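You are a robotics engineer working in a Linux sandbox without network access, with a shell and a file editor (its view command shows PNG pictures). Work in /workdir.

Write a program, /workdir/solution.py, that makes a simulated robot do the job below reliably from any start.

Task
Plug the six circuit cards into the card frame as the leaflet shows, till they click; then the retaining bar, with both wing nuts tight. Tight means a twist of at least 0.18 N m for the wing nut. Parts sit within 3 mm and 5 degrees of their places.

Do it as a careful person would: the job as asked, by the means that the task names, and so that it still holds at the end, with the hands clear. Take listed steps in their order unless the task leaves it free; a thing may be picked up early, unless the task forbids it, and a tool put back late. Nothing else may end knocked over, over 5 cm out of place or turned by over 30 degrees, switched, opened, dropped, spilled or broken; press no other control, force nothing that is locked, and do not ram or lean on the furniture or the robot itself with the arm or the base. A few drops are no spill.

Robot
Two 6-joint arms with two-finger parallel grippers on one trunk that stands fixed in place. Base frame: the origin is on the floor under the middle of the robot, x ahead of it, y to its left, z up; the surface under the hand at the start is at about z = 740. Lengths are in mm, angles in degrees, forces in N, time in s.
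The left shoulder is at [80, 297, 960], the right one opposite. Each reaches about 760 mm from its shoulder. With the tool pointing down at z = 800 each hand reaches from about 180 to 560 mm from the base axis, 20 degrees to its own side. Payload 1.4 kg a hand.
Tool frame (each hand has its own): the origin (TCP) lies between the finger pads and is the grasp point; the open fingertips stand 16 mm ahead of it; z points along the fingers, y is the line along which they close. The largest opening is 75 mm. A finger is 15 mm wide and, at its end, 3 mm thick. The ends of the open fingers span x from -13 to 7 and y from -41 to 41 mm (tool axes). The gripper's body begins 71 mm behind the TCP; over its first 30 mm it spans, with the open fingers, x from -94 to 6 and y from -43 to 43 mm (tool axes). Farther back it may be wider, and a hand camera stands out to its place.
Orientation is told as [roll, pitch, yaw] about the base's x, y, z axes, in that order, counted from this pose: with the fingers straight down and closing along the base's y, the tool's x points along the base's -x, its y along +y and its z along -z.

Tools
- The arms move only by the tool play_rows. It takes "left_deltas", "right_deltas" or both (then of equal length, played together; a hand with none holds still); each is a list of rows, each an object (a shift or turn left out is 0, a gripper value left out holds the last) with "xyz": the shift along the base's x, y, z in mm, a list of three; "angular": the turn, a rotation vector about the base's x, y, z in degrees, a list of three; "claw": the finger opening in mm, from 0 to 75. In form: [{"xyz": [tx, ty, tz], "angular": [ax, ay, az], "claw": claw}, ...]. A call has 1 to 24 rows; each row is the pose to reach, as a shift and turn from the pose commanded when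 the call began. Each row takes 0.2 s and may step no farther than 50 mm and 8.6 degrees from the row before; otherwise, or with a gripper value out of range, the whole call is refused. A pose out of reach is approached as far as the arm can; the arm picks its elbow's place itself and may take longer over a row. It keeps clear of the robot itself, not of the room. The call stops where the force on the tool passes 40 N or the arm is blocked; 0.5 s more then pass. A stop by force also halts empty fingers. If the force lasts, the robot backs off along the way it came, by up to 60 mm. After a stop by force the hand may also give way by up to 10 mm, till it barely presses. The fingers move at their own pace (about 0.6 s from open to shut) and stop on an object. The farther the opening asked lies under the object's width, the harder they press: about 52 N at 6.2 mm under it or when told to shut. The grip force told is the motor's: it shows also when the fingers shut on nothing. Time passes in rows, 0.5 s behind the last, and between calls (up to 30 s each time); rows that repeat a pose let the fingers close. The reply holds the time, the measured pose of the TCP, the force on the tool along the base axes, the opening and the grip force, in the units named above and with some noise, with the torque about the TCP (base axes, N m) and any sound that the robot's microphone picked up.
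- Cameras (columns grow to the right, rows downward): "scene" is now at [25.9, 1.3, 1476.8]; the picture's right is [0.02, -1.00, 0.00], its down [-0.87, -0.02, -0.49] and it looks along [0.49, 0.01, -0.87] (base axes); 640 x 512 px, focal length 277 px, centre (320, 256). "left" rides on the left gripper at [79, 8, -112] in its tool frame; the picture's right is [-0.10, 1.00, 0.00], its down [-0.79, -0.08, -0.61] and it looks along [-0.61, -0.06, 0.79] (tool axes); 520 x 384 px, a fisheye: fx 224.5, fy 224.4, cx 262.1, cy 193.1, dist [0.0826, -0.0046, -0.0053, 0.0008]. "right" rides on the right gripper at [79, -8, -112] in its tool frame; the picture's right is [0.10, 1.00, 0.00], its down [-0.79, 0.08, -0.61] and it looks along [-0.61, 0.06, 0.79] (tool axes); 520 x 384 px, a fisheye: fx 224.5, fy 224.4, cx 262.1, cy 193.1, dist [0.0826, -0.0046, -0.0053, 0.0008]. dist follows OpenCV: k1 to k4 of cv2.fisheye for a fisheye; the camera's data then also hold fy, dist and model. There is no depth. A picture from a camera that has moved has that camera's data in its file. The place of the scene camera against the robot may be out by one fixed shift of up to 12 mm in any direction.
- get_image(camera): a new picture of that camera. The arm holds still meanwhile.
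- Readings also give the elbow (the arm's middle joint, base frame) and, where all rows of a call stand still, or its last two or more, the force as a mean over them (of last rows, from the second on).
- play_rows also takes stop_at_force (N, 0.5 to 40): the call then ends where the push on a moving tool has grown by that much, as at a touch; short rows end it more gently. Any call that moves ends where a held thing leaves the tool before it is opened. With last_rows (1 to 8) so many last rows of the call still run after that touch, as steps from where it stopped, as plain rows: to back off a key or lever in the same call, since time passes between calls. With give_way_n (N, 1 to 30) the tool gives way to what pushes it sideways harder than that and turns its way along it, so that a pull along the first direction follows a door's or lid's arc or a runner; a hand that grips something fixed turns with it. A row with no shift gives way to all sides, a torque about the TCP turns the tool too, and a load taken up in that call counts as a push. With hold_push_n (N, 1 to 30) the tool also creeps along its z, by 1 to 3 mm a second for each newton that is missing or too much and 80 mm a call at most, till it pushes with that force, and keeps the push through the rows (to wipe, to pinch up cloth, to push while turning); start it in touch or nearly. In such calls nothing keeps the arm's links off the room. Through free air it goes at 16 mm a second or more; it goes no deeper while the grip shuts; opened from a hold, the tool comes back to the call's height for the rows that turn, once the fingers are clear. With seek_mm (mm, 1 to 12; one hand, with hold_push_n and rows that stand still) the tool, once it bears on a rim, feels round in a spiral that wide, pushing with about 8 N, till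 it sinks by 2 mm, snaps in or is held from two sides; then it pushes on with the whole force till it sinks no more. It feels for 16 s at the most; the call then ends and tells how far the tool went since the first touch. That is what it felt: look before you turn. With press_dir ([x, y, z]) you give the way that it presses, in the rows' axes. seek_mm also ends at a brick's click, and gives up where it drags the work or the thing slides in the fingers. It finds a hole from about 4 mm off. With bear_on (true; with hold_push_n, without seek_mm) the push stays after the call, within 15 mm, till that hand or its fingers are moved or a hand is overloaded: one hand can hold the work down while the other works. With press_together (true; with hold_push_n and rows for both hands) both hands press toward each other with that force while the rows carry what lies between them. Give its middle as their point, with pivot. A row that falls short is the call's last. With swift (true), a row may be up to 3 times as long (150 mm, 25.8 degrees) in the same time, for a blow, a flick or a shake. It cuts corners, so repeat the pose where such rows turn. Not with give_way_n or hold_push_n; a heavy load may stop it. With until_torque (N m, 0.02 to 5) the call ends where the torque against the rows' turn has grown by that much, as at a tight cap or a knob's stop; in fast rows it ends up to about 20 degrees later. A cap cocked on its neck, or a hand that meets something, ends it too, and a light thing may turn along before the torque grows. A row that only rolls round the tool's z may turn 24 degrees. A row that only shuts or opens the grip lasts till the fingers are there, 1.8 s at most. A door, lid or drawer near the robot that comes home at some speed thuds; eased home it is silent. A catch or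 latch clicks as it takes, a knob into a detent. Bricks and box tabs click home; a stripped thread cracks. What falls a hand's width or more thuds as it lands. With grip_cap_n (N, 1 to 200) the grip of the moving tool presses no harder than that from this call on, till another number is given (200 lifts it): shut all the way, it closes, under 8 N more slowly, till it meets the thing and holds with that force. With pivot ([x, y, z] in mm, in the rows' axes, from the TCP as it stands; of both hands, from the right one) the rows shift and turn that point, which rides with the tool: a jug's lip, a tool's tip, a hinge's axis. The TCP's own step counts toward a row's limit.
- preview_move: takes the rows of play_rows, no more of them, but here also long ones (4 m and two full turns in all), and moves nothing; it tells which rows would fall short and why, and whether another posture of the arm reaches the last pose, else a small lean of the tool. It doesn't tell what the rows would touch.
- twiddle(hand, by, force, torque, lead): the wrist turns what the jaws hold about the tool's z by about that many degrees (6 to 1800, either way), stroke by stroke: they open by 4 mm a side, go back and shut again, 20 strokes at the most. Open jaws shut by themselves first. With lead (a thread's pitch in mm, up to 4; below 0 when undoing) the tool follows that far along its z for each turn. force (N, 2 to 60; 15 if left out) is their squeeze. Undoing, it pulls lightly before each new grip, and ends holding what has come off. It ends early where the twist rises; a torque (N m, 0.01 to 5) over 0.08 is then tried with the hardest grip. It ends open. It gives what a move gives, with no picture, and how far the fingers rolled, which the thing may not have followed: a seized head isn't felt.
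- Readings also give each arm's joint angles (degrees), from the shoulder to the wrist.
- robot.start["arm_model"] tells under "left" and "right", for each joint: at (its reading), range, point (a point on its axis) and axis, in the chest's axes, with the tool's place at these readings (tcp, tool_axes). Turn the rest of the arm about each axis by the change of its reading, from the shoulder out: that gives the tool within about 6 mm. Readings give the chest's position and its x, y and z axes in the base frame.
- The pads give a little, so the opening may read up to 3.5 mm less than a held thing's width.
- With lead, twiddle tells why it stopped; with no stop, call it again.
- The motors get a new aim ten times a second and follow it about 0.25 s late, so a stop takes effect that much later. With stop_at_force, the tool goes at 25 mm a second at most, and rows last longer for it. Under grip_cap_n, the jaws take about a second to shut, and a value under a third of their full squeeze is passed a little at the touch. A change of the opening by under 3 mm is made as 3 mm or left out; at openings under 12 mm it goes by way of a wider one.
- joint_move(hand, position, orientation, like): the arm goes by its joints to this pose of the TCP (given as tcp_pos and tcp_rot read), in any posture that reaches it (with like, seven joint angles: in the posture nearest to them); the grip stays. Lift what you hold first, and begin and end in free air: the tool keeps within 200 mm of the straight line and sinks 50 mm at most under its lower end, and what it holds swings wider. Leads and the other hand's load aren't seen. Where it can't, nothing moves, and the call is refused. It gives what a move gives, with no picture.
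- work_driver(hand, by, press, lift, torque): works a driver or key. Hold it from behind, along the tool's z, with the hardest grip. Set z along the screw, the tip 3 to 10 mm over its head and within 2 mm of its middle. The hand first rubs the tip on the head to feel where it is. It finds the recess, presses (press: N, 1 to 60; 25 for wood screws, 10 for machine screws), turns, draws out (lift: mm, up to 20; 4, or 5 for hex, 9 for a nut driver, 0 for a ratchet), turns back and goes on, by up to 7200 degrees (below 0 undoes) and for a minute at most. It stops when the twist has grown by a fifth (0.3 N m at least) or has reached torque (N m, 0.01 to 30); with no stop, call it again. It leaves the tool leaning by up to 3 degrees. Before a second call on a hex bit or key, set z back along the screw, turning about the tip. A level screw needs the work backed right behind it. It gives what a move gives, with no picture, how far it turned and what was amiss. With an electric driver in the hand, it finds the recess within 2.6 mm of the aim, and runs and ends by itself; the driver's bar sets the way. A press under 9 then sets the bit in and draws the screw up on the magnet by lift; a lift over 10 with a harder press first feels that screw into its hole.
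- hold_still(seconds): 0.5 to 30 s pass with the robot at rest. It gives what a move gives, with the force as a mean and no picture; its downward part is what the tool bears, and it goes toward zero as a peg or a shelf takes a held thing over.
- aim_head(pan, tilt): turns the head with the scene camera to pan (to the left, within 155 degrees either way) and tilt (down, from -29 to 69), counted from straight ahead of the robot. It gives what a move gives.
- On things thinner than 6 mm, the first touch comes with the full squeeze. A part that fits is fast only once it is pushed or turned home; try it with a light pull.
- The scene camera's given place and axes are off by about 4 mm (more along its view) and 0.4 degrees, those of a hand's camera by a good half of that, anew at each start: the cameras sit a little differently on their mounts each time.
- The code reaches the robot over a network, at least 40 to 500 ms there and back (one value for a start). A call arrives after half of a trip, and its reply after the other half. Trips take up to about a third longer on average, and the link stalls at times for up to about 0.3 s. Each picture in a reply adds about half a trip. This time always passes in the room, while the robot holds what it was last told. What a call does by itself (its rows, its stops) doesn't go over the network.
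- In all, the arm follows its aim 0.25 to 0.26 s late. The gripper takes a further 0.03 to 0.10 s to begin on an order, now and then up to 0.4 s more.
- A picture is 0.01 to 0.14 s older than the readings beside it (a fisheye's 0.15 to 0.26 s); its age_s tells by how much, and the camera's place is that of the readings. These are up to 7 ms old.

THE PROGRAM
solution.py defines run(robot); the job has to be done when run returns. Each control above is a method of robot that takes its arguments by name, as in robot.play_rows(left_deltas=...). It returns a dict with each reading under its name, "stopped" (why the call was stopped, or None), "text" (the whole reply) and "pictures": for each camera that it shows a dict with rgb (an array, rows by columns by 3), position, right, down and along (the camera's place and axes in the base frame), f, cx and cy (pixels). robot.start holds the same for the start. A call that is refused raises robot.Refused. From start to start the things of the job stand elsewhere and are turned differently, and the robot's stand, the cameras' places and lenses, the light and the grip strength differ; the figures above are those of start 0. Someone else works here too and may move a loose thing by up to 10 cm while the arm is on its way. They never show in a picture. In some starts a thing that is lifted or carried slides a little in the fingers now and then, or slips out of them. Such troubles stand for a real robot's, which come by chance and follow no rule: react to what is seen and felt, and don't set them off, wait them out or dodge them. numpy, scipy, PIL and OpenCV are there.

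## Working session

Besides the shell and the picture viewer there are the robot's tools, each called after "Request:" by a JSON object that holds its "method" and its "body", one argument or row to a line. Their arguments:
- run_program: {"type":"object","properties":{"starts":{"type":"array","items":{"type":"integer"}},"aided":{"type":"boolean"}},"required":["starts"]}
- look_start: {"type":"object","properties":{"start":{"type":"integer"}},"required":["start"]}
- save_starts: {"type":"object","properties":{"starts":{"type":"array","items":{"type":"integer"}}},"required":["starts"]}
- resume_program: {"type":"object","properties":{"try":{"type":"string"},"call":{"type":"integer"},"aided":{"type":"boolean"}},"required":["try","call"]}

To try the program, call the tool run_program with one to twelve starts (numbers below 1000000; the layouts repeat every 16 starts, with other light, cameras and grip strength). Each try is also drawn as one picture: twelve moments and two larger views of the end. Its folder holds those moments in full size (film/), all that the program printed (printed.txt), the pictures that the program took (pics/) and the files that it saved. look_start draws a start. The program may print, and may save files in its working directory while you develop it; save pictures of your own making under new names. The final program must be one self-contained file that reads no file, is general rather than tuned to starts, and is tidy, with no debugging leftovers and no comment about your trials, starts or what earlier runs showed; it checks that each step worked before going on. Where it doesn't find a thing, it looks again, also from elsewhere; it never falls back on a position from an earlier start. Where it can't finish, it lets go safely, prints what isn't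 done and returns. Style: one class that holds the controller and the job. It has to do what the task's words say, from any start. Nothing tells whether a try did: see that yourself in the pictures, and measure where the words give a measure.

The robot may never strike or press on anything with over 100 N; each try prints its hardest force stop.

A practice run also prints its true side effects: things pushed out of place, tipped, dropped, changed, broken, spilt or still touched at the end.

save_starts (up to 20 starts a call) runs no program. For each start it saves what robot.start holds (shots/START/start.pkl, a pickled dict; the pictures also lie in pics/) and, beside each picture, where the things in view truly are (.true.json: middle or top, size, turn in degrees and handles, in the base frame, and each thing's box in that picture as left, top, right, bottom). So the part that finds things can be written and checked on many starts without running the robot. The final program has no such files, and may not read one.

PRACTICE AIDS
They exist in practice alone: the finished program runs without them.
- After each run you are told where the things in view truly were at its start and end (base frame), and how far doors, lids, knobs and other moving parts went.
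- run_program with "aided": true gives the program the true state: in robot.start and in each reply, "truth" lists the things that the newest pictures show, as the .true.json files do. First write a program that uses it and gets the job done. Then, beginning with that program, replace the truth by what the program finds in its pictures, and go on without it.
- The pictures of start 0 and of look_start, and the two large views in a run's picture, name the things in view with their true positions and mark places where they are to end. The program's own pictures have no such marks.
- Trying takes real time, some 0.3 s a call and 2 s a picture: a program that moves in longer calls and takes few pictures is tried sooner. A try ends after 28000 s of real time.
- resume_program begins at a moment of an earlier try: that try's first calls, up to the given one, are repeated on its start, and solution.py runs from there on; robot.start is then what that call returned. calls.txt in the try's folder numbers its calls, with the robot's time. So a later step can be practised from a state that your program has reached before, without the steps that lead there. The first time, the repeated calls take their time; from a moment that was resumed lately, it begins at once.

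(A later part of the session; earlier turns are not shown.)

View /workdir/tmp/m.png

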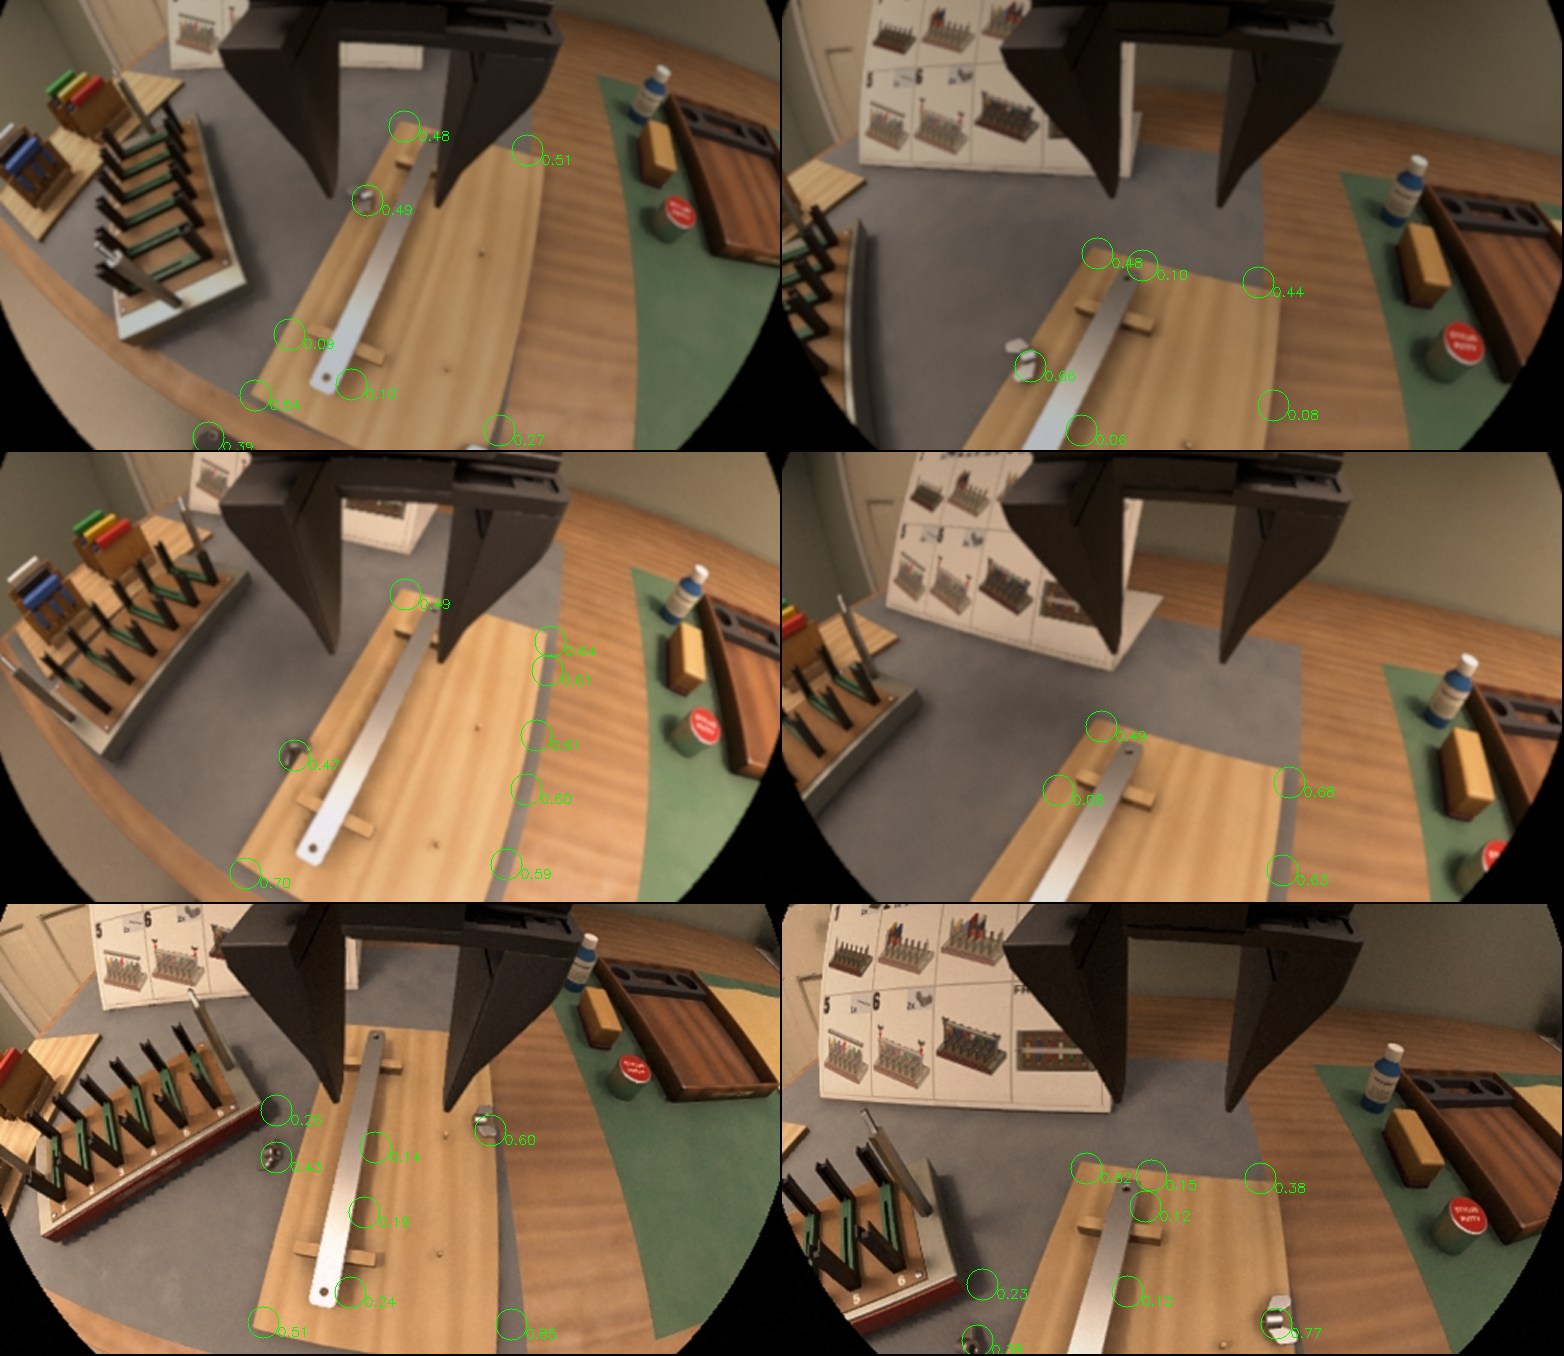

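```bash
cd /workdir; wc -l src/*.py dev/*.py; cat src/00_head.py src/04_const.py src/05_const.py src/10_geom.py src/15_kin.py
```

```text
    16 src/00_head.py
    18 src/04_const.py
    24 src/05_const.py
    63 src/10_geom.py
   112 src/15_kin.py
   313 src/20_vision.py
    41 src/25_search.py
   113 src/30_models.py
    44 src/35_room.py
   218 src/50_core.py
   189 src/55_move.py
   122 src/60_survey.py
    71 src/65_hold.py
    38 src/70_cards.py
    34 src/72_bar.py
    45 dev/base.py
    35 dev/c1.py
    34 dev/c2.py
    21 dev/c3.py
    37 dev/dbg.py
    30 dev/e1.py
    38 dev/e2.py
    24 dev/e3.py
    43 dev/e4.py
    20 dev/e5.py
     3 dev/ed.py
    20 dev/f1.py
    28 dev/f2.py
    12 dev/f3.py
    17 dev/g0.py
    22 dev/g1.py
    22 dev/k1.py
    45 dev/kin.py
    16 dev/kin0.py
    13 dev/lay.py
    93 dev/lib.py
    25 dev/mont.py
    11 dev/nutdata.py
    26 dev/rp.py
    14 dev/s1.py
    24 dev/x1.py
    23 dev/x2.py
     7 dev/x3.py
    17 dev/x4.py
     7 dev/x5.py
    16 dev/x6.py
  2204 total
"""Plugs six circuit cards into the card frame, lays the retaining bar on and tightens the wing nuts.

The arms are soft and their readings are off, so every step is steered by fitting solid models
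of the things to the hand cameras' pictures. Poses are 4 x 4 matrices in millimetres; angles
are in degrees.
"""
from itertools import product
from types import SimpleNamespace as Bag

import cv2
import numpy as np
from numpy.linalg import norm
from scipy.ndimage import median_filter
from scipy.optimize import linear_sum_assignment
from scipy.spatial.transform import Rotation

# The robot.
SIDE = {'left': 1, 'right': -1}
DOWN = np.diag([-1.0, 1.0, -1.0])
FINGERTIP = 15.1
JOINT_LOW = np.array([-146.0, -86.0, 22.0, -86.0, 10.0, -116.0])
JOINT_HIGH = np.array([170.0, 116.0, 170.0, 86.0, 170.0, 116.0])
JOINT_STIFFNESS = np.array([80.0, 80.0, 80.0, 10.0, 10.0, 10.0])   # N m per radian
JOINT_FRICTION = np.array([0.29, 0.76, 0.43, 0.39, 0.45, 0.35])    # degrees that a joint trails
JOINT_DROOP = np.array([0.0, 0.12, 0.08, 0.0, 0.0, 0.0])
JOINT_BACKLASH = np.array([0.15, 0.0, 0.0, 0.0, 0.05, 0.05])
JOINT_SAG = np.array([0.0, 0.09, 0.16, 0.5, 0.1, 0.0])             # degrees per N m
JOINT_PLAY = np.array([0.15, 0.12, 0.15, 0.18, 0.18, 0.15])

# Where each arm's errors and each large thing's place lie in the filter's state.
STATE = {'left': np.arange(24), 'right': np.arange(24, 48), 'frame': np.arange(48, 51),
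         'card board': np.arange(51, 54), 'clamp board': np.arange(54, 57)}
LANDMARKS = ('frame', 'card board', 'clamp board')

# Red, green, blue as a lit top face shows them, and how far off that may be.
COLOURS = {
    'unknown': (128, 115, 100, 150), 'mat': (125, 112, 105, 35), 'wood': (235, 180, 112, 35),
    'table': (195, 130, 85, 45),
    'strip': (205, 152, 98, 40), 'steel': (160, 147, 130, 110), 'plate': (175, 160, 135, 80),
    'panel': (170, 45, 32, 35), 'board': (170, 112, 62, 30), 'socket': (85, 125, 75, 25),
    'guide': (48, 38, 34, 22), 'hole': (20, 20, 15, 25), 'finger': (60, 50, 46, 30),
    'card': (225, 148, 70, 35), 'yellow': (250, 200, 50, 35),
    'blue': (85, 115, 190, 30), 'red': (225, 55, 45, 35), 'white': (250, 240, 220, 35),
    'green': (65, 165, 70, 35), 'black': (70, 60, 58, 45)}

# The leaflet: the handles' colours from slot 1 to slot 6.
LEAFLET = ('yellow', 'blue', 'red', 'white', 'green', 'black')

# The things, each measured from the middle of its foot.
TABLE, BOARD_TOP = 740.0, 10.0
SLOTS = (-90.0, -54.0, -18.0, 18.0, 54.0, 90.0)
STUDS = (-118.0, 118.0)
SOCKET_TOP, GUIDE_TOP, POST_TOP, STUD_TOP = 38.7, 76.2, 109.9, 127.0
CARD_HOME, CARD_TAB, CARD_SHOULDER = 29.8, 8.0, 65.8
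HOLDERS = tuple(product((50.0, 0.0, -50.0), (-90.0, 30.0)))
BAR_THICKNESS = 7.0


# ------------------------------------------------------------------ poses

def rot_x(deg):
    c, s = np.cos(np.radians(deg)), np.sin(np.radians(deg))
    return np.array([[1, 0, 0], [0, c, -s], [0, s, c]])


def rot_y(deg):
    c, s = np.cos(np.radians(deg)), np.sin(np.radians(deg))
    return np.array([[c, 0, s], [0, 1, 0], [-s, 0, c]])


def rot_z(deg):
    c, s = np.cos(np.radians(deg)), np.sin(np.radians(deg))
    return np.array([[c, -s, 0], [s, c, 0], [0, 0, 1]])


def rot_vec(degrees):
    return cv2.Rodrigues(np.radians(np.asarray(degrees, float)))[0]


def vec_of(rotation):
    return Rotation.from_matrix(rotation).as_rotvec(degrees=True)


def pose(place=(0, 0, 0), rotation=np.eye(3)):
    result = np.eye(4)
    result[:3, :3], result[:3, 3] = rotation, place
    return result


def flat(x, y, z, yaw=0.0):
    return pose((x, y, z), rot_z(yaw))


def inv(a):
    return pose(-a[:3, :3].T @ a[:3, 3], a[:3, :3].T)


def carry(a, points):
    return np.asarray(points, float) @ a[:3, :3].T + a[:3, 3]


def nudge(step):
    """The pose for a shift (mm) and a rotation vector (degrees)."""
    return pose(step[:3], rot_vec(step[3:]))


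def step_of(a):
    return np.r_[a[:3, 3], vec_of(a[:3, :3])]


def yaw_of(a):
    return np.degrees(np.arctan2(a[1, 0] - a[0, 1], a[0, 0] + a[1, 1]))


def wrap(deg, period=360.0):
    return (deg + period / 2) % period - period / 2


def unit(v):
    return v / np.maximum(norm(v, axis=-1, keepdims=True), 1e-9)


# ------------------------------------------------------------------ the arms

def arm_pose(hand, joints):
    """The tool's pose for the six joint angles."""
    s = SIDE[hand]
    base, shoulder, elbow, pitch, swing, roll = joints
    turn = rot_z(-s * base)
    place = np.array([60.0, 300.0 * s, 960.0]) + turn @ (20, 0, 0)
    for joint, link in ((rot_y(shoulder), (0, 0, 264)), (rot_y(elbow - 90), (245, 0, 60)),
                        (rot_y(pitch - 90), (0, 0, -74)),
                        (rot_x(s * (swing - 90)) @ rot_z(s * roll), (-44, 0, -166.3))):
        turn = turn @ joint
        place = place + turn @ link
    return pose(place, turn @ DOWN)


def arm_joints(hand, tool):
    """The joint angles for a tool pose, elbow up; beyond reach the arm comes out straight."""
    s = SIDE[hand]
    wrist = carry(tool, (-44, 0, -166.3)) - (60, 300 * s, 960)
    bearing = np.degrees(np.arctan2(wrist[1], wrist[0]))
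    m = rot_z(-bearing) @ tool[:3, :3] @ DOWN
    lean = np.arctan2(m[0, 2], m[2, 2])
    out = np.hypot(wrist[0], wrist[1]) - 20 + 74 * np.sin(lean)
    up = wrist[2] + 74 * np.cos(lean)
    upper, fore = 264.0, np.hypot(245, 60)
    fold = np.arccos(np.clip((out ** 2 + up ** 2 - upper ** 2 - fore ** 2) / (2 * upper * fore), -1, 1))
    shoulder = np.arctan2(out, up) - np.arctan2(fore * np.sin(fold), upper + fore * np.cos(fold))
    elbow = fold + np.arctan2(60, 245)
    joints = np.degrees([0, shoulder, elbow, lean + np.pi - shoulder - elbow,
                         np.pi / 2 - s * np.arcsin(np.clip(m[1, 2], -1, 1)),
                         s * np.arctan2(m[1, 0], m[1, 1])])
    joints[0] = -s * bearing
    return joints


def room_left(hand, tool):
    """Degrees to the nearest joint limit; below zero the pose is out of reach."""
    joints = arm_joints(hand, tool)
    return min((joints - JOINT_LOW).min(), (JOINT_HIGH - joints).min())


def arm_jacobian(hand, joints):
    """Shift (mm) and turn (degrees) of the tool, in base axes, per degree of each joint."""
    here = arm_pose(hand, joints)
    moved = [arm_pose(hand, joints + 0.01 * axis) for axis in np.eye(6)]
    return np.array([np.r_[m[:3, 3] - here[:3, 3], vec_of(m[:3, :3] @ here[:3, :3].T)]
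                     for m in moved]).T / 0.01


def aim(place, yaw, lean=0.0):
    """A tool pose: fingers down, leaning forward by `lean`, then turned to `yaw`."""
    return pose(place, rot_z(yaw) @ rot_y(-lean) @ DOWN)



def weight_torques(hand, joints):
    """Roughly what the arm's own weight asks of each joint, in N m."""
    def energy(angles):
        elbow = rot_y(angles[1]) @ (0, 0, 264)
        wrist = elbow + rot_y(angles[1] + angles[2] - 90) @ (245, 0, 60)
        gripper = carry(arm_pose(hand, angles), (-35, 0, -110))
        return 9.81e-3 * (1.2 * elbow[2] + 0.95 * wrist[2] + 0.95 * gripper[2])

    here = energy(joints)
    return np.array([here - energy(joints + 0.01 * axis) for axis in np.eye(6)]) / np.radians(0.01)


def yielding(hand, joints, force):
    """How far the joints' aims must lead for the tool to exert a force (N, base axes)."""
    lever = np.degrees(arm_jacobian(hand, joints)[:3]) / 1000
    return np.degrees(lever.T @ force / JOINT_STIFFNESS)


def spread_about(axes, spread):
    """The covariance of a pose that is this unsure (mm, degrees) along and about some axes in it."""
    turn = axes[:3, :3]
    lever = np.block([[turn, np.radians(np.cross(axes[:3, 3], turn.T)).T], [np.zeros((3, 3)), turn]])
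    return lever @ np.diag(np.square(spread)) @ lever.T


def shifted(a, shift):
    return pose(a[:3, 3] + shift, a[:3, :3])


def raised(a, height):
    return shifted(a, (0, 0, height))


def turned(a, degrees, pivot):
    """A pose turned by a rotation vector about a point."""
    return pose(pivot) @ pose(rotation=rot_vec(degrees)) @ pose(-np.asarray(pivot)) @ a


def between(a, b, share):
    turn = rot_vec(share * vec_of(b[:3, :3] @ a[:3, :3].T))
    return pose(a[:3, 3] + share * (b[:3, 3] - a[:3, 3]), turn @ a[:3, :3])


def gap(a, b):
    """Distance and angle between two poses."""
    return norm(b[:3, 3] - a[:3, 3]), norm(vec_of(b[:3, :3] @ a[:3, :3].T))


def bearing_of(hand, place):
    return np.degrees(np.arctan2(place[1] - 300 * SIDE[hand], place[0] - 60))


def range_of(hand, place):
    return np.hypot(place[..., 0] - 60, place[..., 1] - 300 * SIDE[hand])
```

```bash
cd /workdir; cat src/20_vision.py src/25_search.py src/30_models.py
```

```text
# ------------------------------------------------------------------ solid models

def loft(bottom, top, colour, smooth=False):
    """The convex solid between two polygons; a smooth one shows only its outline."""
    bottom, top = np.asarray(bottom, float), np.asarray(top, float)
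    middle = np.vstack([bottom, top]).mean(0)
    n = len(bottom)

    def plane(corners):
        normal = np.linalg.svd(corners - corners.mean(0))[2][2]
        normal = normal * np.sign(normal @ (corners.mean(0) - middle))
        return np.r_[normal, normal @ corners.mean(0)]

    planes = [plane(np.array([bottom[i], bottom[(i + 1) % n], top[(i + 1) % n], top[i]]))
              for i in range(n)] + [plane(bottom), plane(top)]
    edges = []
    for i in range(n):
        j = (i + 1) % n
        edges += [(bottom[i], bottom[j], i, n, False), (top[i], top[j], i, n + 1, False),
                  (bottom[j], top[j], i, j, smooth)]
    return Bag(corners=np.vstack([bottom, top]), planes=np.array(planes), edges=edges,
               colour=colour)


def prism(outline, z0, z1, colour, smooth=False):
    return loft([(*p, z0) for p in outline], [(*p, z1) for p in outline], colour, smooth)


def box(xs, ys, zs, colour):
    return prism([(xs[i], ys[j]) for i, j in ((0, 0), (1, 0), (1, 1), (0, 1))], *zs, colour)


def ring(x, y, z, radius, sides=14, turn=0.0):
    angles = np.radians(turn + 360.0 * np.arange(sides) / sides)
    return [(x + radius * np.cos(a), y + radius * np.sin(a), z) for a in angles]


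def rod(x, y, zs, radius, colour, top_radius=None):
    return loft(ring(x, y, zs[0], radius), ring(x, y, zs[1], top_radius or radius), colour, True)


def blind(solid):
    """The same solid as a mere backdrop or occluder: its own edges are not fitted."""
    return Bag(**{**vars(solid), 'edges': []})


def placed(solids, where):
    """The solids, carried to a pose."""
    result = []
    for solid in solids:
        normals = solid.planes[:, :3] @ where[:3, :3].T
        result.append(Bag(
            corners=carry(where, solid.corners), colour=solid.colour,
            planes=np.c_[normals, solid.planes[:, 3] + normals @ where[:3, 3]],
            edges=[(carry(where, a), carry(where, b), *rest) for a, b, *rest in solid.edges]))
    return result


def model_of(solids, spacing=3.0):
    """Solids with points strung along their edges, ready for fitting."""
    points, tangents, sides, outline = [], [], [], []
    for solid in solids:
        for a, b, one, other, outline_only in solid.edges:
            count = max(1, int(round(norm(b - a) / spacing)))
            points += [a + (b - a) * (k + 0.5) / count for k in range(count)]
            tangents += [unit(b - a)] * count
            sides += [solid.planes[[one, other], :3]] * count
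            outline += [outline_only] * count
    centres = np.array([(s.corners.min(0) + s.corners.max(0)) / 2 for s in solids])
    return Bag(solids=solids, points=np.array(points), tangents=np.array(tangents),
               sides=np.array(sides), outline=np.array(outline), centres=centres,
               radii=np.array([norm(s.corners - c, axis=1).max()
                               for s, c in zip(solids, centres)]))


def cast(model, eye, rays):
    """Distance, solid and face normal of the first thing that each unit ray meets."""
    distance = np.full(len(rays), np.inf)
    which = np.full(len(rays), -1)
    normal = np.zeros((len(rays), 3))
    offsets = model.centres - eye
    near = (offsets ** 2).sum(1) - np.maximum(rays @ offsets.T, 0) ** 2 < model.radii ** 2
    for index in np.flatnonzero(near.any(0)):
        planes = model.solids[index].planes
        rows = np.flatnonzero(near[:, index])
        slope = rays[rows] @ planes[:, :3].T
        slope[np.abs(slope) < 1e-9] = 1e-9
        reach = (planes[:, 3] - planes[:, :3] @ eye) / slope
        entries = np.where(slope < 0, reach, -np.inf)
        enter = entries.max(1)
        hit = ((enter < np.where(slope > 0, reach, np.inf).min(1)) & (enter > 0)
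               & (enter < distance[rows]))
        distance[rows[hit]], which[rows[hit]] = enter[hit], index
        normal[rows[hit]] = planes[entries[hit].argmax(1), :3]
    return distance, which, normal


def paint(model, eye, rays):
    """The colour expected along each ray, how far it may be trusted, and the solid seen."""
    _, which, normal = cast(model, eye, rays)
    table = np.array([COLOURS[s.colour] for s in model.solids] + [COLOURS['unknown']], float)
    shade = np.where(which < 0, 1.0, 0.62 + 0.38 * np.clip(normal[:, 2], 0, 1))
    return table[which, :3] * shade[:, None], table[which, 3] * shade, which


# ------------------------------------------------------------------ pictures

def view_of(picture):
    """A picture with its lens and its camera's pose as read."""
    axes = np.c_[picture['right'], picture['down'], picture['along']]
    image = np.asarray(picture['rgb'], np.float32)
    view = Bag(raw=image, image=image, focal=np.array([picture['f'], picture.get('fy', picture['f'])]),
               centre=np.array([picture['cx'], picture['cy']]) - 0.5, dist=picture.get('dist'),
               pose=pose(picture['position'], Rotation.from_matrix(axes).as_matrix()),
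               free=np.zeros(image.shape[:2], np.float32))
    view.free[3:-3, 3:-3] = 1
    if view.dist is not None:
        rows, columns = np.indices(image.shape[:2])
        view.free[np.hypot(columns - view.centre[0], rows - view.centre[1]) > 252] = 0
    return view


def bend(view, angle):
    return angle * np.polyval([*view.dist[::-1], 1.0], angle ** 2)


def project(view, points):
    """Pixels of points given in the camera's frame."""
    if view.dist is None:
        return points[..., :2] / np.maximum(points[..., 2:], 1e-3) * view.focal + view.centre
    aside = np.maximum(norm(points[..., :2], axis=-1, keepdims=True), 1e-9)
    radius = bend(view, np.minimum(np.arctan2(aside, points[..., 2:]), 1.5))
    return points[..., :2] / aside * radius * view.focal + view.centre


def rays_of(view, pixels):
    """Unit rays through pixels, in the camera's frame."""
    plane = (np.asarray(pixels, float) - view.centre) / view.focal
    if view.dist is None:
        return unit(np.concatenate([plane, np.ones_like(plane[..., :1])], -1))
    angles = np.linspace(0, 1.5, 300)
    angle = np.interp(norm(plane, axis=-1, keepdims=True), bend(view, angles), angles)
    return np.concatenate([unit(plane) * np.sin(angle), np.cos(angle)], -1)


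def sample(image, pixels, mode=cv2.INTER_LINEAR):
    """Image values at an (n, m, 2) array of pixels."""
    return cv2.remap(image, np.ascontiguousarray(pixels, np.float32), None, mode)


def visible_edges(view, model, seen):
    """Edge points that show when the model has the pose `seen` in the camera's frame."""
    eye = inv(seen)[:3, 3]
    facing = np.einsum('nkd,nd->nk', model.sides, eye - model.points) > 0
    index = np.flatnonzero(np.where(model.outline, facing[:, 0] != facing[:, 1], facing.any(1)))
    pixels = project(view, carry(seen, model.points[index]))
    index = index[sample(view.free, pixels[None])[0] > 0.99] if len(index) else index
    offsets = model.points[index] - eye
    index = index[cast(model, eye, unit(offsets))[0] > norm(offsets, axis=1) - 0.35]
    points = model.points[index]
    pixels = project(view, carry(seen, points))
    along = project(view, carry(seen, points + 0.1 * model.tangents[index])) - pixels
    scale = view.focal[0] / norm(points - eye, axis=1)
    keep = norm(along, axis=1) > 0.025 * scale
    along = unit(along[keep])
    return index[keep], pixels[keep], np.c_[-along[:, 1], along[:, 0]]


def edge_evidence(view, model, seen, span):
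    """For each visible edge point, how much the picture looks like that edge along its normal."""
    index, pixels, normals = visible_edges(view, model, seen)
    if len(index) < 4:
        return None
    back = inv(seen)
    (lo, lo_doubt, _), (hi, hi_doubt, _) = (
        paint(model, back[:3, 3], rays_of(view, pixels + s * normals) @ back[:3, :3].T)
        for s in (-0.9, 0.9))
    contrast = hi - lo
    strength = norm(contrast, axis=1)
    doubt = np.maximum(lo_doubt, hi_doubt)
    signed = strength > doubt
    offsets = np.arange(-span - 1, span + 1.01, 0.5)
    grid = pixels[:, None] + offsets[:, None] * normals[:, None]
    along = np.c_[normals[:, 1], -normals[:, 0]][:, None]
    profile = sum(sample(view.image, grid + s * along, cv2.INTER_CUBIC) for s in (-0.8, 0, 0.8)) / 3
    slope = profile[:, 2:] - profile[:, :-2]
    response = np.where(signed[:, None], np.einsum('nkc,nc->nk', slope, unit(contrast)),
                        norm(slope, axis=2))
    response = np.maximum(response, 0) * (sample(view.free, grid)[:, 1:-1] > 0.99)
    left, mid, right = response[:, :-2], response[:, 1:-1], response[:, 2:]
    peak = (mid > left) & (mid >= right)
    place = offsets[2:-2] + 0.25 * (left - right) / np.minimum(left - 2 * mid + right, -1e-6)
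    score = np.where(peak, mid ** 2 / (mid ** 2 + 22.0 ** 2), 0)
    best = np.argsort(-score, axis=1)[:, :5]
    weight = np.where(signed, np.clip(strength / 70, 0.3, 1), 0.5)
    keep = (strength > 8) | (doubt > 60)
    return Bag(index=index[keep], points=model.points[index[keep]], pixels=pixels[keep],
               normals=normals[keep], weight=weight[keep],
               place=np.take_along_axis(np.clip(place, -span, span), best, 1)[keep],
               score=np.take_along_axis(score, best, 1)[keep])


def edge_terms(view, evidence, seen, blur):
    """Jacobian, residuals and weights of the edge points for a small move in the model's frame."""
    def offset(shift):
        pixels = project(view, carry(seen, evidence.points + shift))
        return ((pixels - evidence.pixels) * evidence.normals).sum(1)

    now = offset(0.0)
    gradient = np.stack([(offset(0.05 * axis) - now) / 0.05 for axis in np.eye(3)], 1)
    jacobian = np.c_[gradient, np.radians(np.cross(evidence.points, gradient))]
    miss = evidence.place - now[:, None]
    belief = evidence.score * np.exp(-0.5 * (miss / blur) ** 2)
    total = belief.sum(1) + 1e-9
    support = total / (total + 0.15)
    return jacobian, (belief * miss).sum(1) / total, evidence.weight * support


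def fit_edges(views, model, start, spread, spans=(10, 5, 3), prior=None):
    """Refine a model's pose in one or more views.

    `views` pairs each view with the pose that leads from the frame of `start` to its
    camera. `spread` tells how far (mm, degrees, in the model's frame) the pose may lie
    from `prior`. The result's quality is the share of edge points found where they belong.
    """
    prior = start if prior is None else prior
    spread = np.asarray(spread, float)
    stiffness = np.diag(spread ** -2.0) if spread.ndim == 1 else np.linalg.inv(spread)
    found = Bag(pose=start, quality=0.0, count=0, spread=np.linalg.inv(stiffness))
    for span in spans:
        evidence = [(view, to_camera, edge_evidence(view, model, to_camera @ found.pose, span))
                    for view, to_camera in views]
        evidence = [e for e in evidence if e[2] is not None and len(e[2].index) > 3]
        if not evidence:
            return Bag(**{**vars(found), 'quality': 0.0})
        for blur in np.geomspace(0.55 * span, max(0.2 * span, 0.7), 6):
            terms = [edge_terms(view, e, to_camera @ found.pose, blur)
                     for view, to_camera, e in evidence]
            jacobian, miss, weight = (np.concatenate(part) for part in zip(*terms))
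            weighted = jacobian.T * weight / max(blur, 1.0) ** 2
            normal = weighted @ jacobian + stiffness
            pull = weighted @ miss - stiffness @ step_of(inv(prior) @ found.pose)
            found.pose = found.pose @ nudge(np.linalg.solve(normal, pull))
        found.quality = weight.sum() / sum(e.weight.sum() for _, _, e in evidence)
        found.count, found.spread = len(weight), np.linalg.inv(normal)
    return found


def plan_view(view, camera, middle, half, pitch):
    """The picture laid out on a level plane round `middle`: colours, validity and plane points."""
    ticks = np.arange(-round(half / pitch), round(half / pitch) + 1) * pitch
    points = np.stack(np.broadcast_arrays(ticks[:, None], ticks[None, :], 0.0), -1) + middle
    pixels = project(view, carry(inv(camera), points))
    coarse = pitch * view.focal[0] / norm(camera[:3, 3] - middle)
    image = cv2.GaussianBlur(view.image, (0, 0), max(0.45 * coarse, 0.3))
    return sample(image, pixels), (sample(view.free, pixels) > 0.99).astype(np.float32), points


def opponent(colours):
    """Brightness and two stressed colour differences, which shading alters little."""
    r, g, b = np.moveaxis(np.log(colours + 12.0), -1, 0)
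    return np.stack([(r + g + b) / 3, 2.5 * (r - g), 1.5 * (g - b)], -1).astype(np.float32)


def match(view, camera, model, guess, height, size, reach, turns, pitch):
    """Correlate the model's looks with the picture over level shifts and turns about the vertical.

    `size` is the template's radius on the plane `height` above the guess. Returns
    (score, pose) for each turn, best first.
    """
    middle = guess[:3, 3] + (0, 0, height)
    image, valid, points = plan_view(view, camera, middle, size + reach, pitch)
    image = opponent(image) * valid[..., None]
    rim = round((size + reach) / pitch) - round(size / pitch)
    inner = points[rim:len(points) - rim, rim:len(points) - rim]
    results = []

    def slide(big, small):
        return cv2.matchTemplate(big, np.ascontiguousarray(small, np.float32), cv2.TM_CCORR)

    for turn in turns:
        trial = pose(guess[:3, 3], rot_z(turn) @ guess[:3, :3])
        eye = carry(inv(trial), camera[:3, 3])
        colour, doubt, which = paint(model, eye, unit(carry(inv(trial), inner.reshape(-1, 3)) - eye))
        mask = ((which >= 0) * np.minimum(1, (45 / doubt) ** 2)).reshape(inner.shape[:2])
        looks = opponent(cv2.GaussianBlur(colour.reshape(inner.shape), (0, 0), 0.6))
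        count = np.maximum(slide(valid, mask), 1e-3)
        cross, image_power = slide(image, looks * mask[..., None]), slide((image ** 2).sum(2), mask)
        looks_power = slide(valid, (looks ** 2).sum(2) * mask)
        for c in range(3):
            image_sum = slide(np.ascontiguousarray(image[..., c]), mask)
            looks_sum = slide(valid, looks[..., c] * mask)
            cross -= image_sum * looks_sum / count
            image_power -= image_sum ** 2 / count
            looks_power -= looks_sum ** 2 / count
        share = count / max(mask.sum(), 1e-3)
        score = cross / np.sqrt(np.maximum(image_power * looks_power, 1e-3 * count ** 2))
        score *= np.clip(share / 0.7, 0, 1) ** 0.5
        i, j = np.unravel_index(score.argmax(), score.shape)
        results.append((float(score[i, j]), pose(((i - rim) * pitch, (j - rim) * pitch, 0)) @ trial))
    return sorted(results, key=lambda result: -result[0])


def colours_at(view, model, seen, points):
    """The colours of those points of a model that show in the picture."""
    points = np.asarray(points, float)
    eye = inv(seen)[:3, 3]
    pixels = project(view, carry(seen, points))[None]
    shows = ((cast(model, eye, unit(points - eye))[0] > norm(points - eye, axis=1) - 0.6)
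             & (sample(view.free, pixels)[0] > 0.99))
    return sample(view.image, pixels)[0][shows]

def specks(view, camera, middle, half):
    """Places on a level plane where something small stands out, as (strength, point)."""
    colours, valid, points = plan_view(view, camera, middle, half, 1.5)
    padded = cv2.inpaint(np.clip(colours, 0, 255).astype(np.uint8), (valid < 1).astype(np.uint8), 1,
                         cv2.INPAINT_NS)
    backdrop = opponent(cv2.medianBlur(padded, 31).astype(np.float32))
    odd = np.clip(norm(opponent(colours) - backdrop, axis=2) - 0.1, 0, 0.35) * valid
    strength = cv2.GaussianBlur(odd, (0, 0), 4.5) / 0.35
    peaks = (strength == cv2.dilate(strength, np.ones((21, 21)))) & (strength > 0.06)
    return sorted(zip(strength[peaks].tolist(), points[peaks]), key=lambda speck: -speck[0])


def edge_maps(view):
    """How much each pixel looks like an edge, for eight directions of the edge's normal."""
    smooth = np.log(cv2.GaussianBlur(view.image, (0, 0), 0.8) + 15)
    down, across = np.gradient(smooth, axis=(0, 1))
    maps = []
    for angle in np.arange(8) * np.pi / 8:
        c, s = np.cos(angle), np.sin(angle)
        slope = np.maximum(norm(c * across + s * down, axis=2) - 0.7 * norm(c * down - s * across, axis=2), 0)
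        maps.append(slope ** 2 / (slope ** 2 + 0.07 ** 2) * view.free)
    return np.array(maps, np.float32)


def outline_scores(view, maps, model, camera, where, shifts):
    """How well the picture shows a model's outline, for each of some small shifts of it."""
    seen = inv(camera) @ where
    index, pixels, normals = visible_edges(view, model, seen)
    if len(index) < 12:
        return np.zeros(len(shifts))
    rays = [rays_of(view, pixels + side * normals) @ seen[:3, :3] for side in (-0.8, 0.8)]
    inside = [cast(model, inv(seen)[:3, 3], ray)[1] >= 0 for ray in rays]
    rim = inside[0] != inside[1]
    middle = carry(where, model.points.mean(0))
    moves = project(view, carry(inv(camera), middle + shifts)) - project(view, carry(inv(camera), middle))
    columns, rows = np.round(pixels[rim] + moves[:, None]).astype(int).T
    direction = np.round(np.arctan2(normals[rim, 1], normals[rim, 0]) * 8 / np.pi).astype(int) % 8
    found = maps[direction[:, None], rows.clip(0, maps.shape[1] - 1), columns.clip(0, maps.shape[2] - 1)]
    return found.sum(0) / (rim.sum() + 12)



# ------------------------------------------------------------------ the things

def finger_solids(hand, opening):
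    """Both fingers in the tool's frame."""
    solids = []
    for side in (-1, 1):
        short = (side == 1) == (hand == 'left')
        sections = [(15.1, 5.9, -4.5, 0.0, 2.8), (-14.1, 7.6, -29.3, 0.4, 6.7),
                    (-50.9, 7.4, -52.5, 1.6, 22.3) if short else (-56.8, 7.9, -62.0, 0.8, 24.2),
                    (-68.0, 7.9, -70.0, 1.6, 23.5)]
        rings = [[(x, side * (opening / 2 + y), z)
                  for x, y in ((near, inner), (near, outer), (far, outer), (far, inner))]
                 for z, near, far, inner, outer in sections]
        solids += [loft(a, b, 'finger') for a, b in zip(rings, rings[1:])]
    return solids


def hide(view, solids, seen, margin=3):
    """Mark what the solids cover in the picture as not to be used."""
    covered = np.zeros(view.free.shape, np.uint8)
    for solid in solids:
        steps = np.linspace(0, 1, 6)[:, None]
        points = np.vstack([a + (b - a) * steps for a, b, *_ in solid.edges])
        outline = cv2.convexHull(np.round(project(view, carry(seen, points))).astype(np.int32))
        cv2.fillConvexPoly(covered, outline, 1)
    view.free[cv2.dilate(covered, np.ones((2 * margin + 1,) * 2, np.uint8)) > 0] = 0


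def gripper_body(opening):
    reach = max(opening / 2 + 27, 47)
    return [box((-90, 12), (-reach, reach), (-80, -66), 'finger'),
            box((-90, 8), (-47, 47), (-105, -75), 'finger'),
            box((-80, -5), (-36, 36), (-190, -100), 'finger')]


def frame_solids():
    """The card frame: x runs from slot 1 to slot 6, the red panel faces -y."""
    def level(xs, ys, z):
        return [(xs[i], ys[j], z) for i, j in ((0, 0), (1, 0), (1, 1), (0, 1))]

    solids = [blind(box((-150, 150), (-85, 85), (-1, 0), 'mat')),
              box((-127.2, 127.2), (-60.6, 60.5), (4, 27.6), 'plate'),
              box((-126.5, 126.5), (-61.4, -60.6), (4.5, 27), 'panel'),
              box((-107.8, 107.8), (-55.9, 55.9), (27.6, 30.7), 'board')]
    for x in SLOTS:
        solids += [box((x - 5, x + 5), (-34, 34), (30.7, 38.7), 'socket'),
                   box((x - 1.44, x + 1.44), (-34.2, 16.6), (38.6, 38.72), 'hole')]
        for s in (-1, 1):
            ys = (34 * s, 43 * s)
            solids += [box((x - 4.87, x + 4.87), ys, (30.7, 69.9), 'guide'),
                       loft(level((x - 4.6, x + 4.6), (39.5 * s, 43 * s), 69.9),
                            level((x - 4.6, x + 4.6), (42.8 * s, 43 * s), 73.2), 'guide')]
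            solids += [loft(level((x + 1.2 * t, x + 4.87 * t), ys, 69.9),
                            level((x + 4 * t, x + 4.87 * t), ys, GUIDE_TOP), 'guide') for t in (-1, 1)]
    for x in STUDS:
        solids += [loft(ring(x, 0, 27.6, 6, 6), ring(x, 0, POST_TOP, 6, 6), 'steel'),
                   rod(x, 0, (POST_TOP, STUD_TOP - 2), 2.4, 'steel'),
                   rod(x, 0, (STUD_TOP - 2, STUD_TOP), 2.4, 'steel', 1.4)]
    return solids


def card_solids(colour):
    """A card: its parts face +x, its contact tab lies toward -y."""
    return [box((-0.8, 0.8), (-38, 38), (CARD_TAB, CARD_SHOULDER), 'card'),
            box((-0.8, 0.8), (-31.7, 15.9), (0, CARD_TAB), 'card'),
            box((-5.8, 5.9), (-25.8, 25.8), (CARD_SHOULDER, 77.8), colour)]


def studded(colours):
    """The share of a card's face that its blue parts take up; a middling one if little shows."""
    if len(colours) < 60:
        return 0.05
    blueness = np.log((np.array(colours)[:, 2] + 8) / (np.array(colours)[:, 0] + 8))
    return np.mean(blueness > np.percentile(blueness, 25) + 0.6)


def board_solids(mat_ends):
    return [blind(box((-110, mat_ends), (-170, 185), (-1, 0), 'mat')),
            box((-85, 85), (-155, 155), (0, BOARD_TOP), 'wood')]


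def card_board_solids():
    return board_solids(110) + [
        box((x + 1.5 * s, x + 9 * s), (y - 33, y + 33), (BOARD_TOP, 25.7), 'strip')
        for x, y in HOLDERS for s in (-1, 1)]


def clamp_board_solids():
    return (board_solids(-10) + [blind(box((50, 130), (-170, 185), (-1, 0), 'table'))]
            + [box((-65, -5.2), (y - 4.8, y + 4.8), (BOARD_TOP, 22), 'strip') for y in (-90, 90)]
            + [rod(40, y, (BOARD_TOP, 18.3), 1.8, 'strip') for y in (-80, 20)])


def bar_solids():
    half = [(128, 7), (126, 9), (-126, 9), (-128, 7)]
    return ([prism(half + [(x, -y) for x, y in half[::-1]], 0, BAR_THICKNESS, 'steel')]
            + [rod(x, 0, (BAR_THICKNESS - 0.1, BAR_THICKNESS + 0.02), 2.95, 'hole') for x in STUDS])


def nut_solids():
    """A wing nut: z runs along its thread, x along its wings."""
    wing = ((6, 1.6), (15.9, 6.9), (15.5, 17.4), (11.9, 19), (8.7, 18.2), (5.4, 9.6))
    return ([rod(0, 0, (0, 9.3), 6.4, 'steel'), rod(0, 0, (-0.02, 9.32), 2.85, 'hole')]
            + [loft(*([(s * x, y, z) for x, z in wing] for y in (-2, 2)), 'steel') for s in (-1, 1)])


def pinch(point, yaw, lean, depth):
    """A grip on a point, in its thing's frame, with the fingertips reaching `depth` below it."""
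    along = FINGERTIP - (depth - 5.2 * abs(np.sin(np.radians(lean)))) / np.cos(np.radians(lean))
    return aim(point, yaw, lean) @ pose((-0.3, 0, -along))
```

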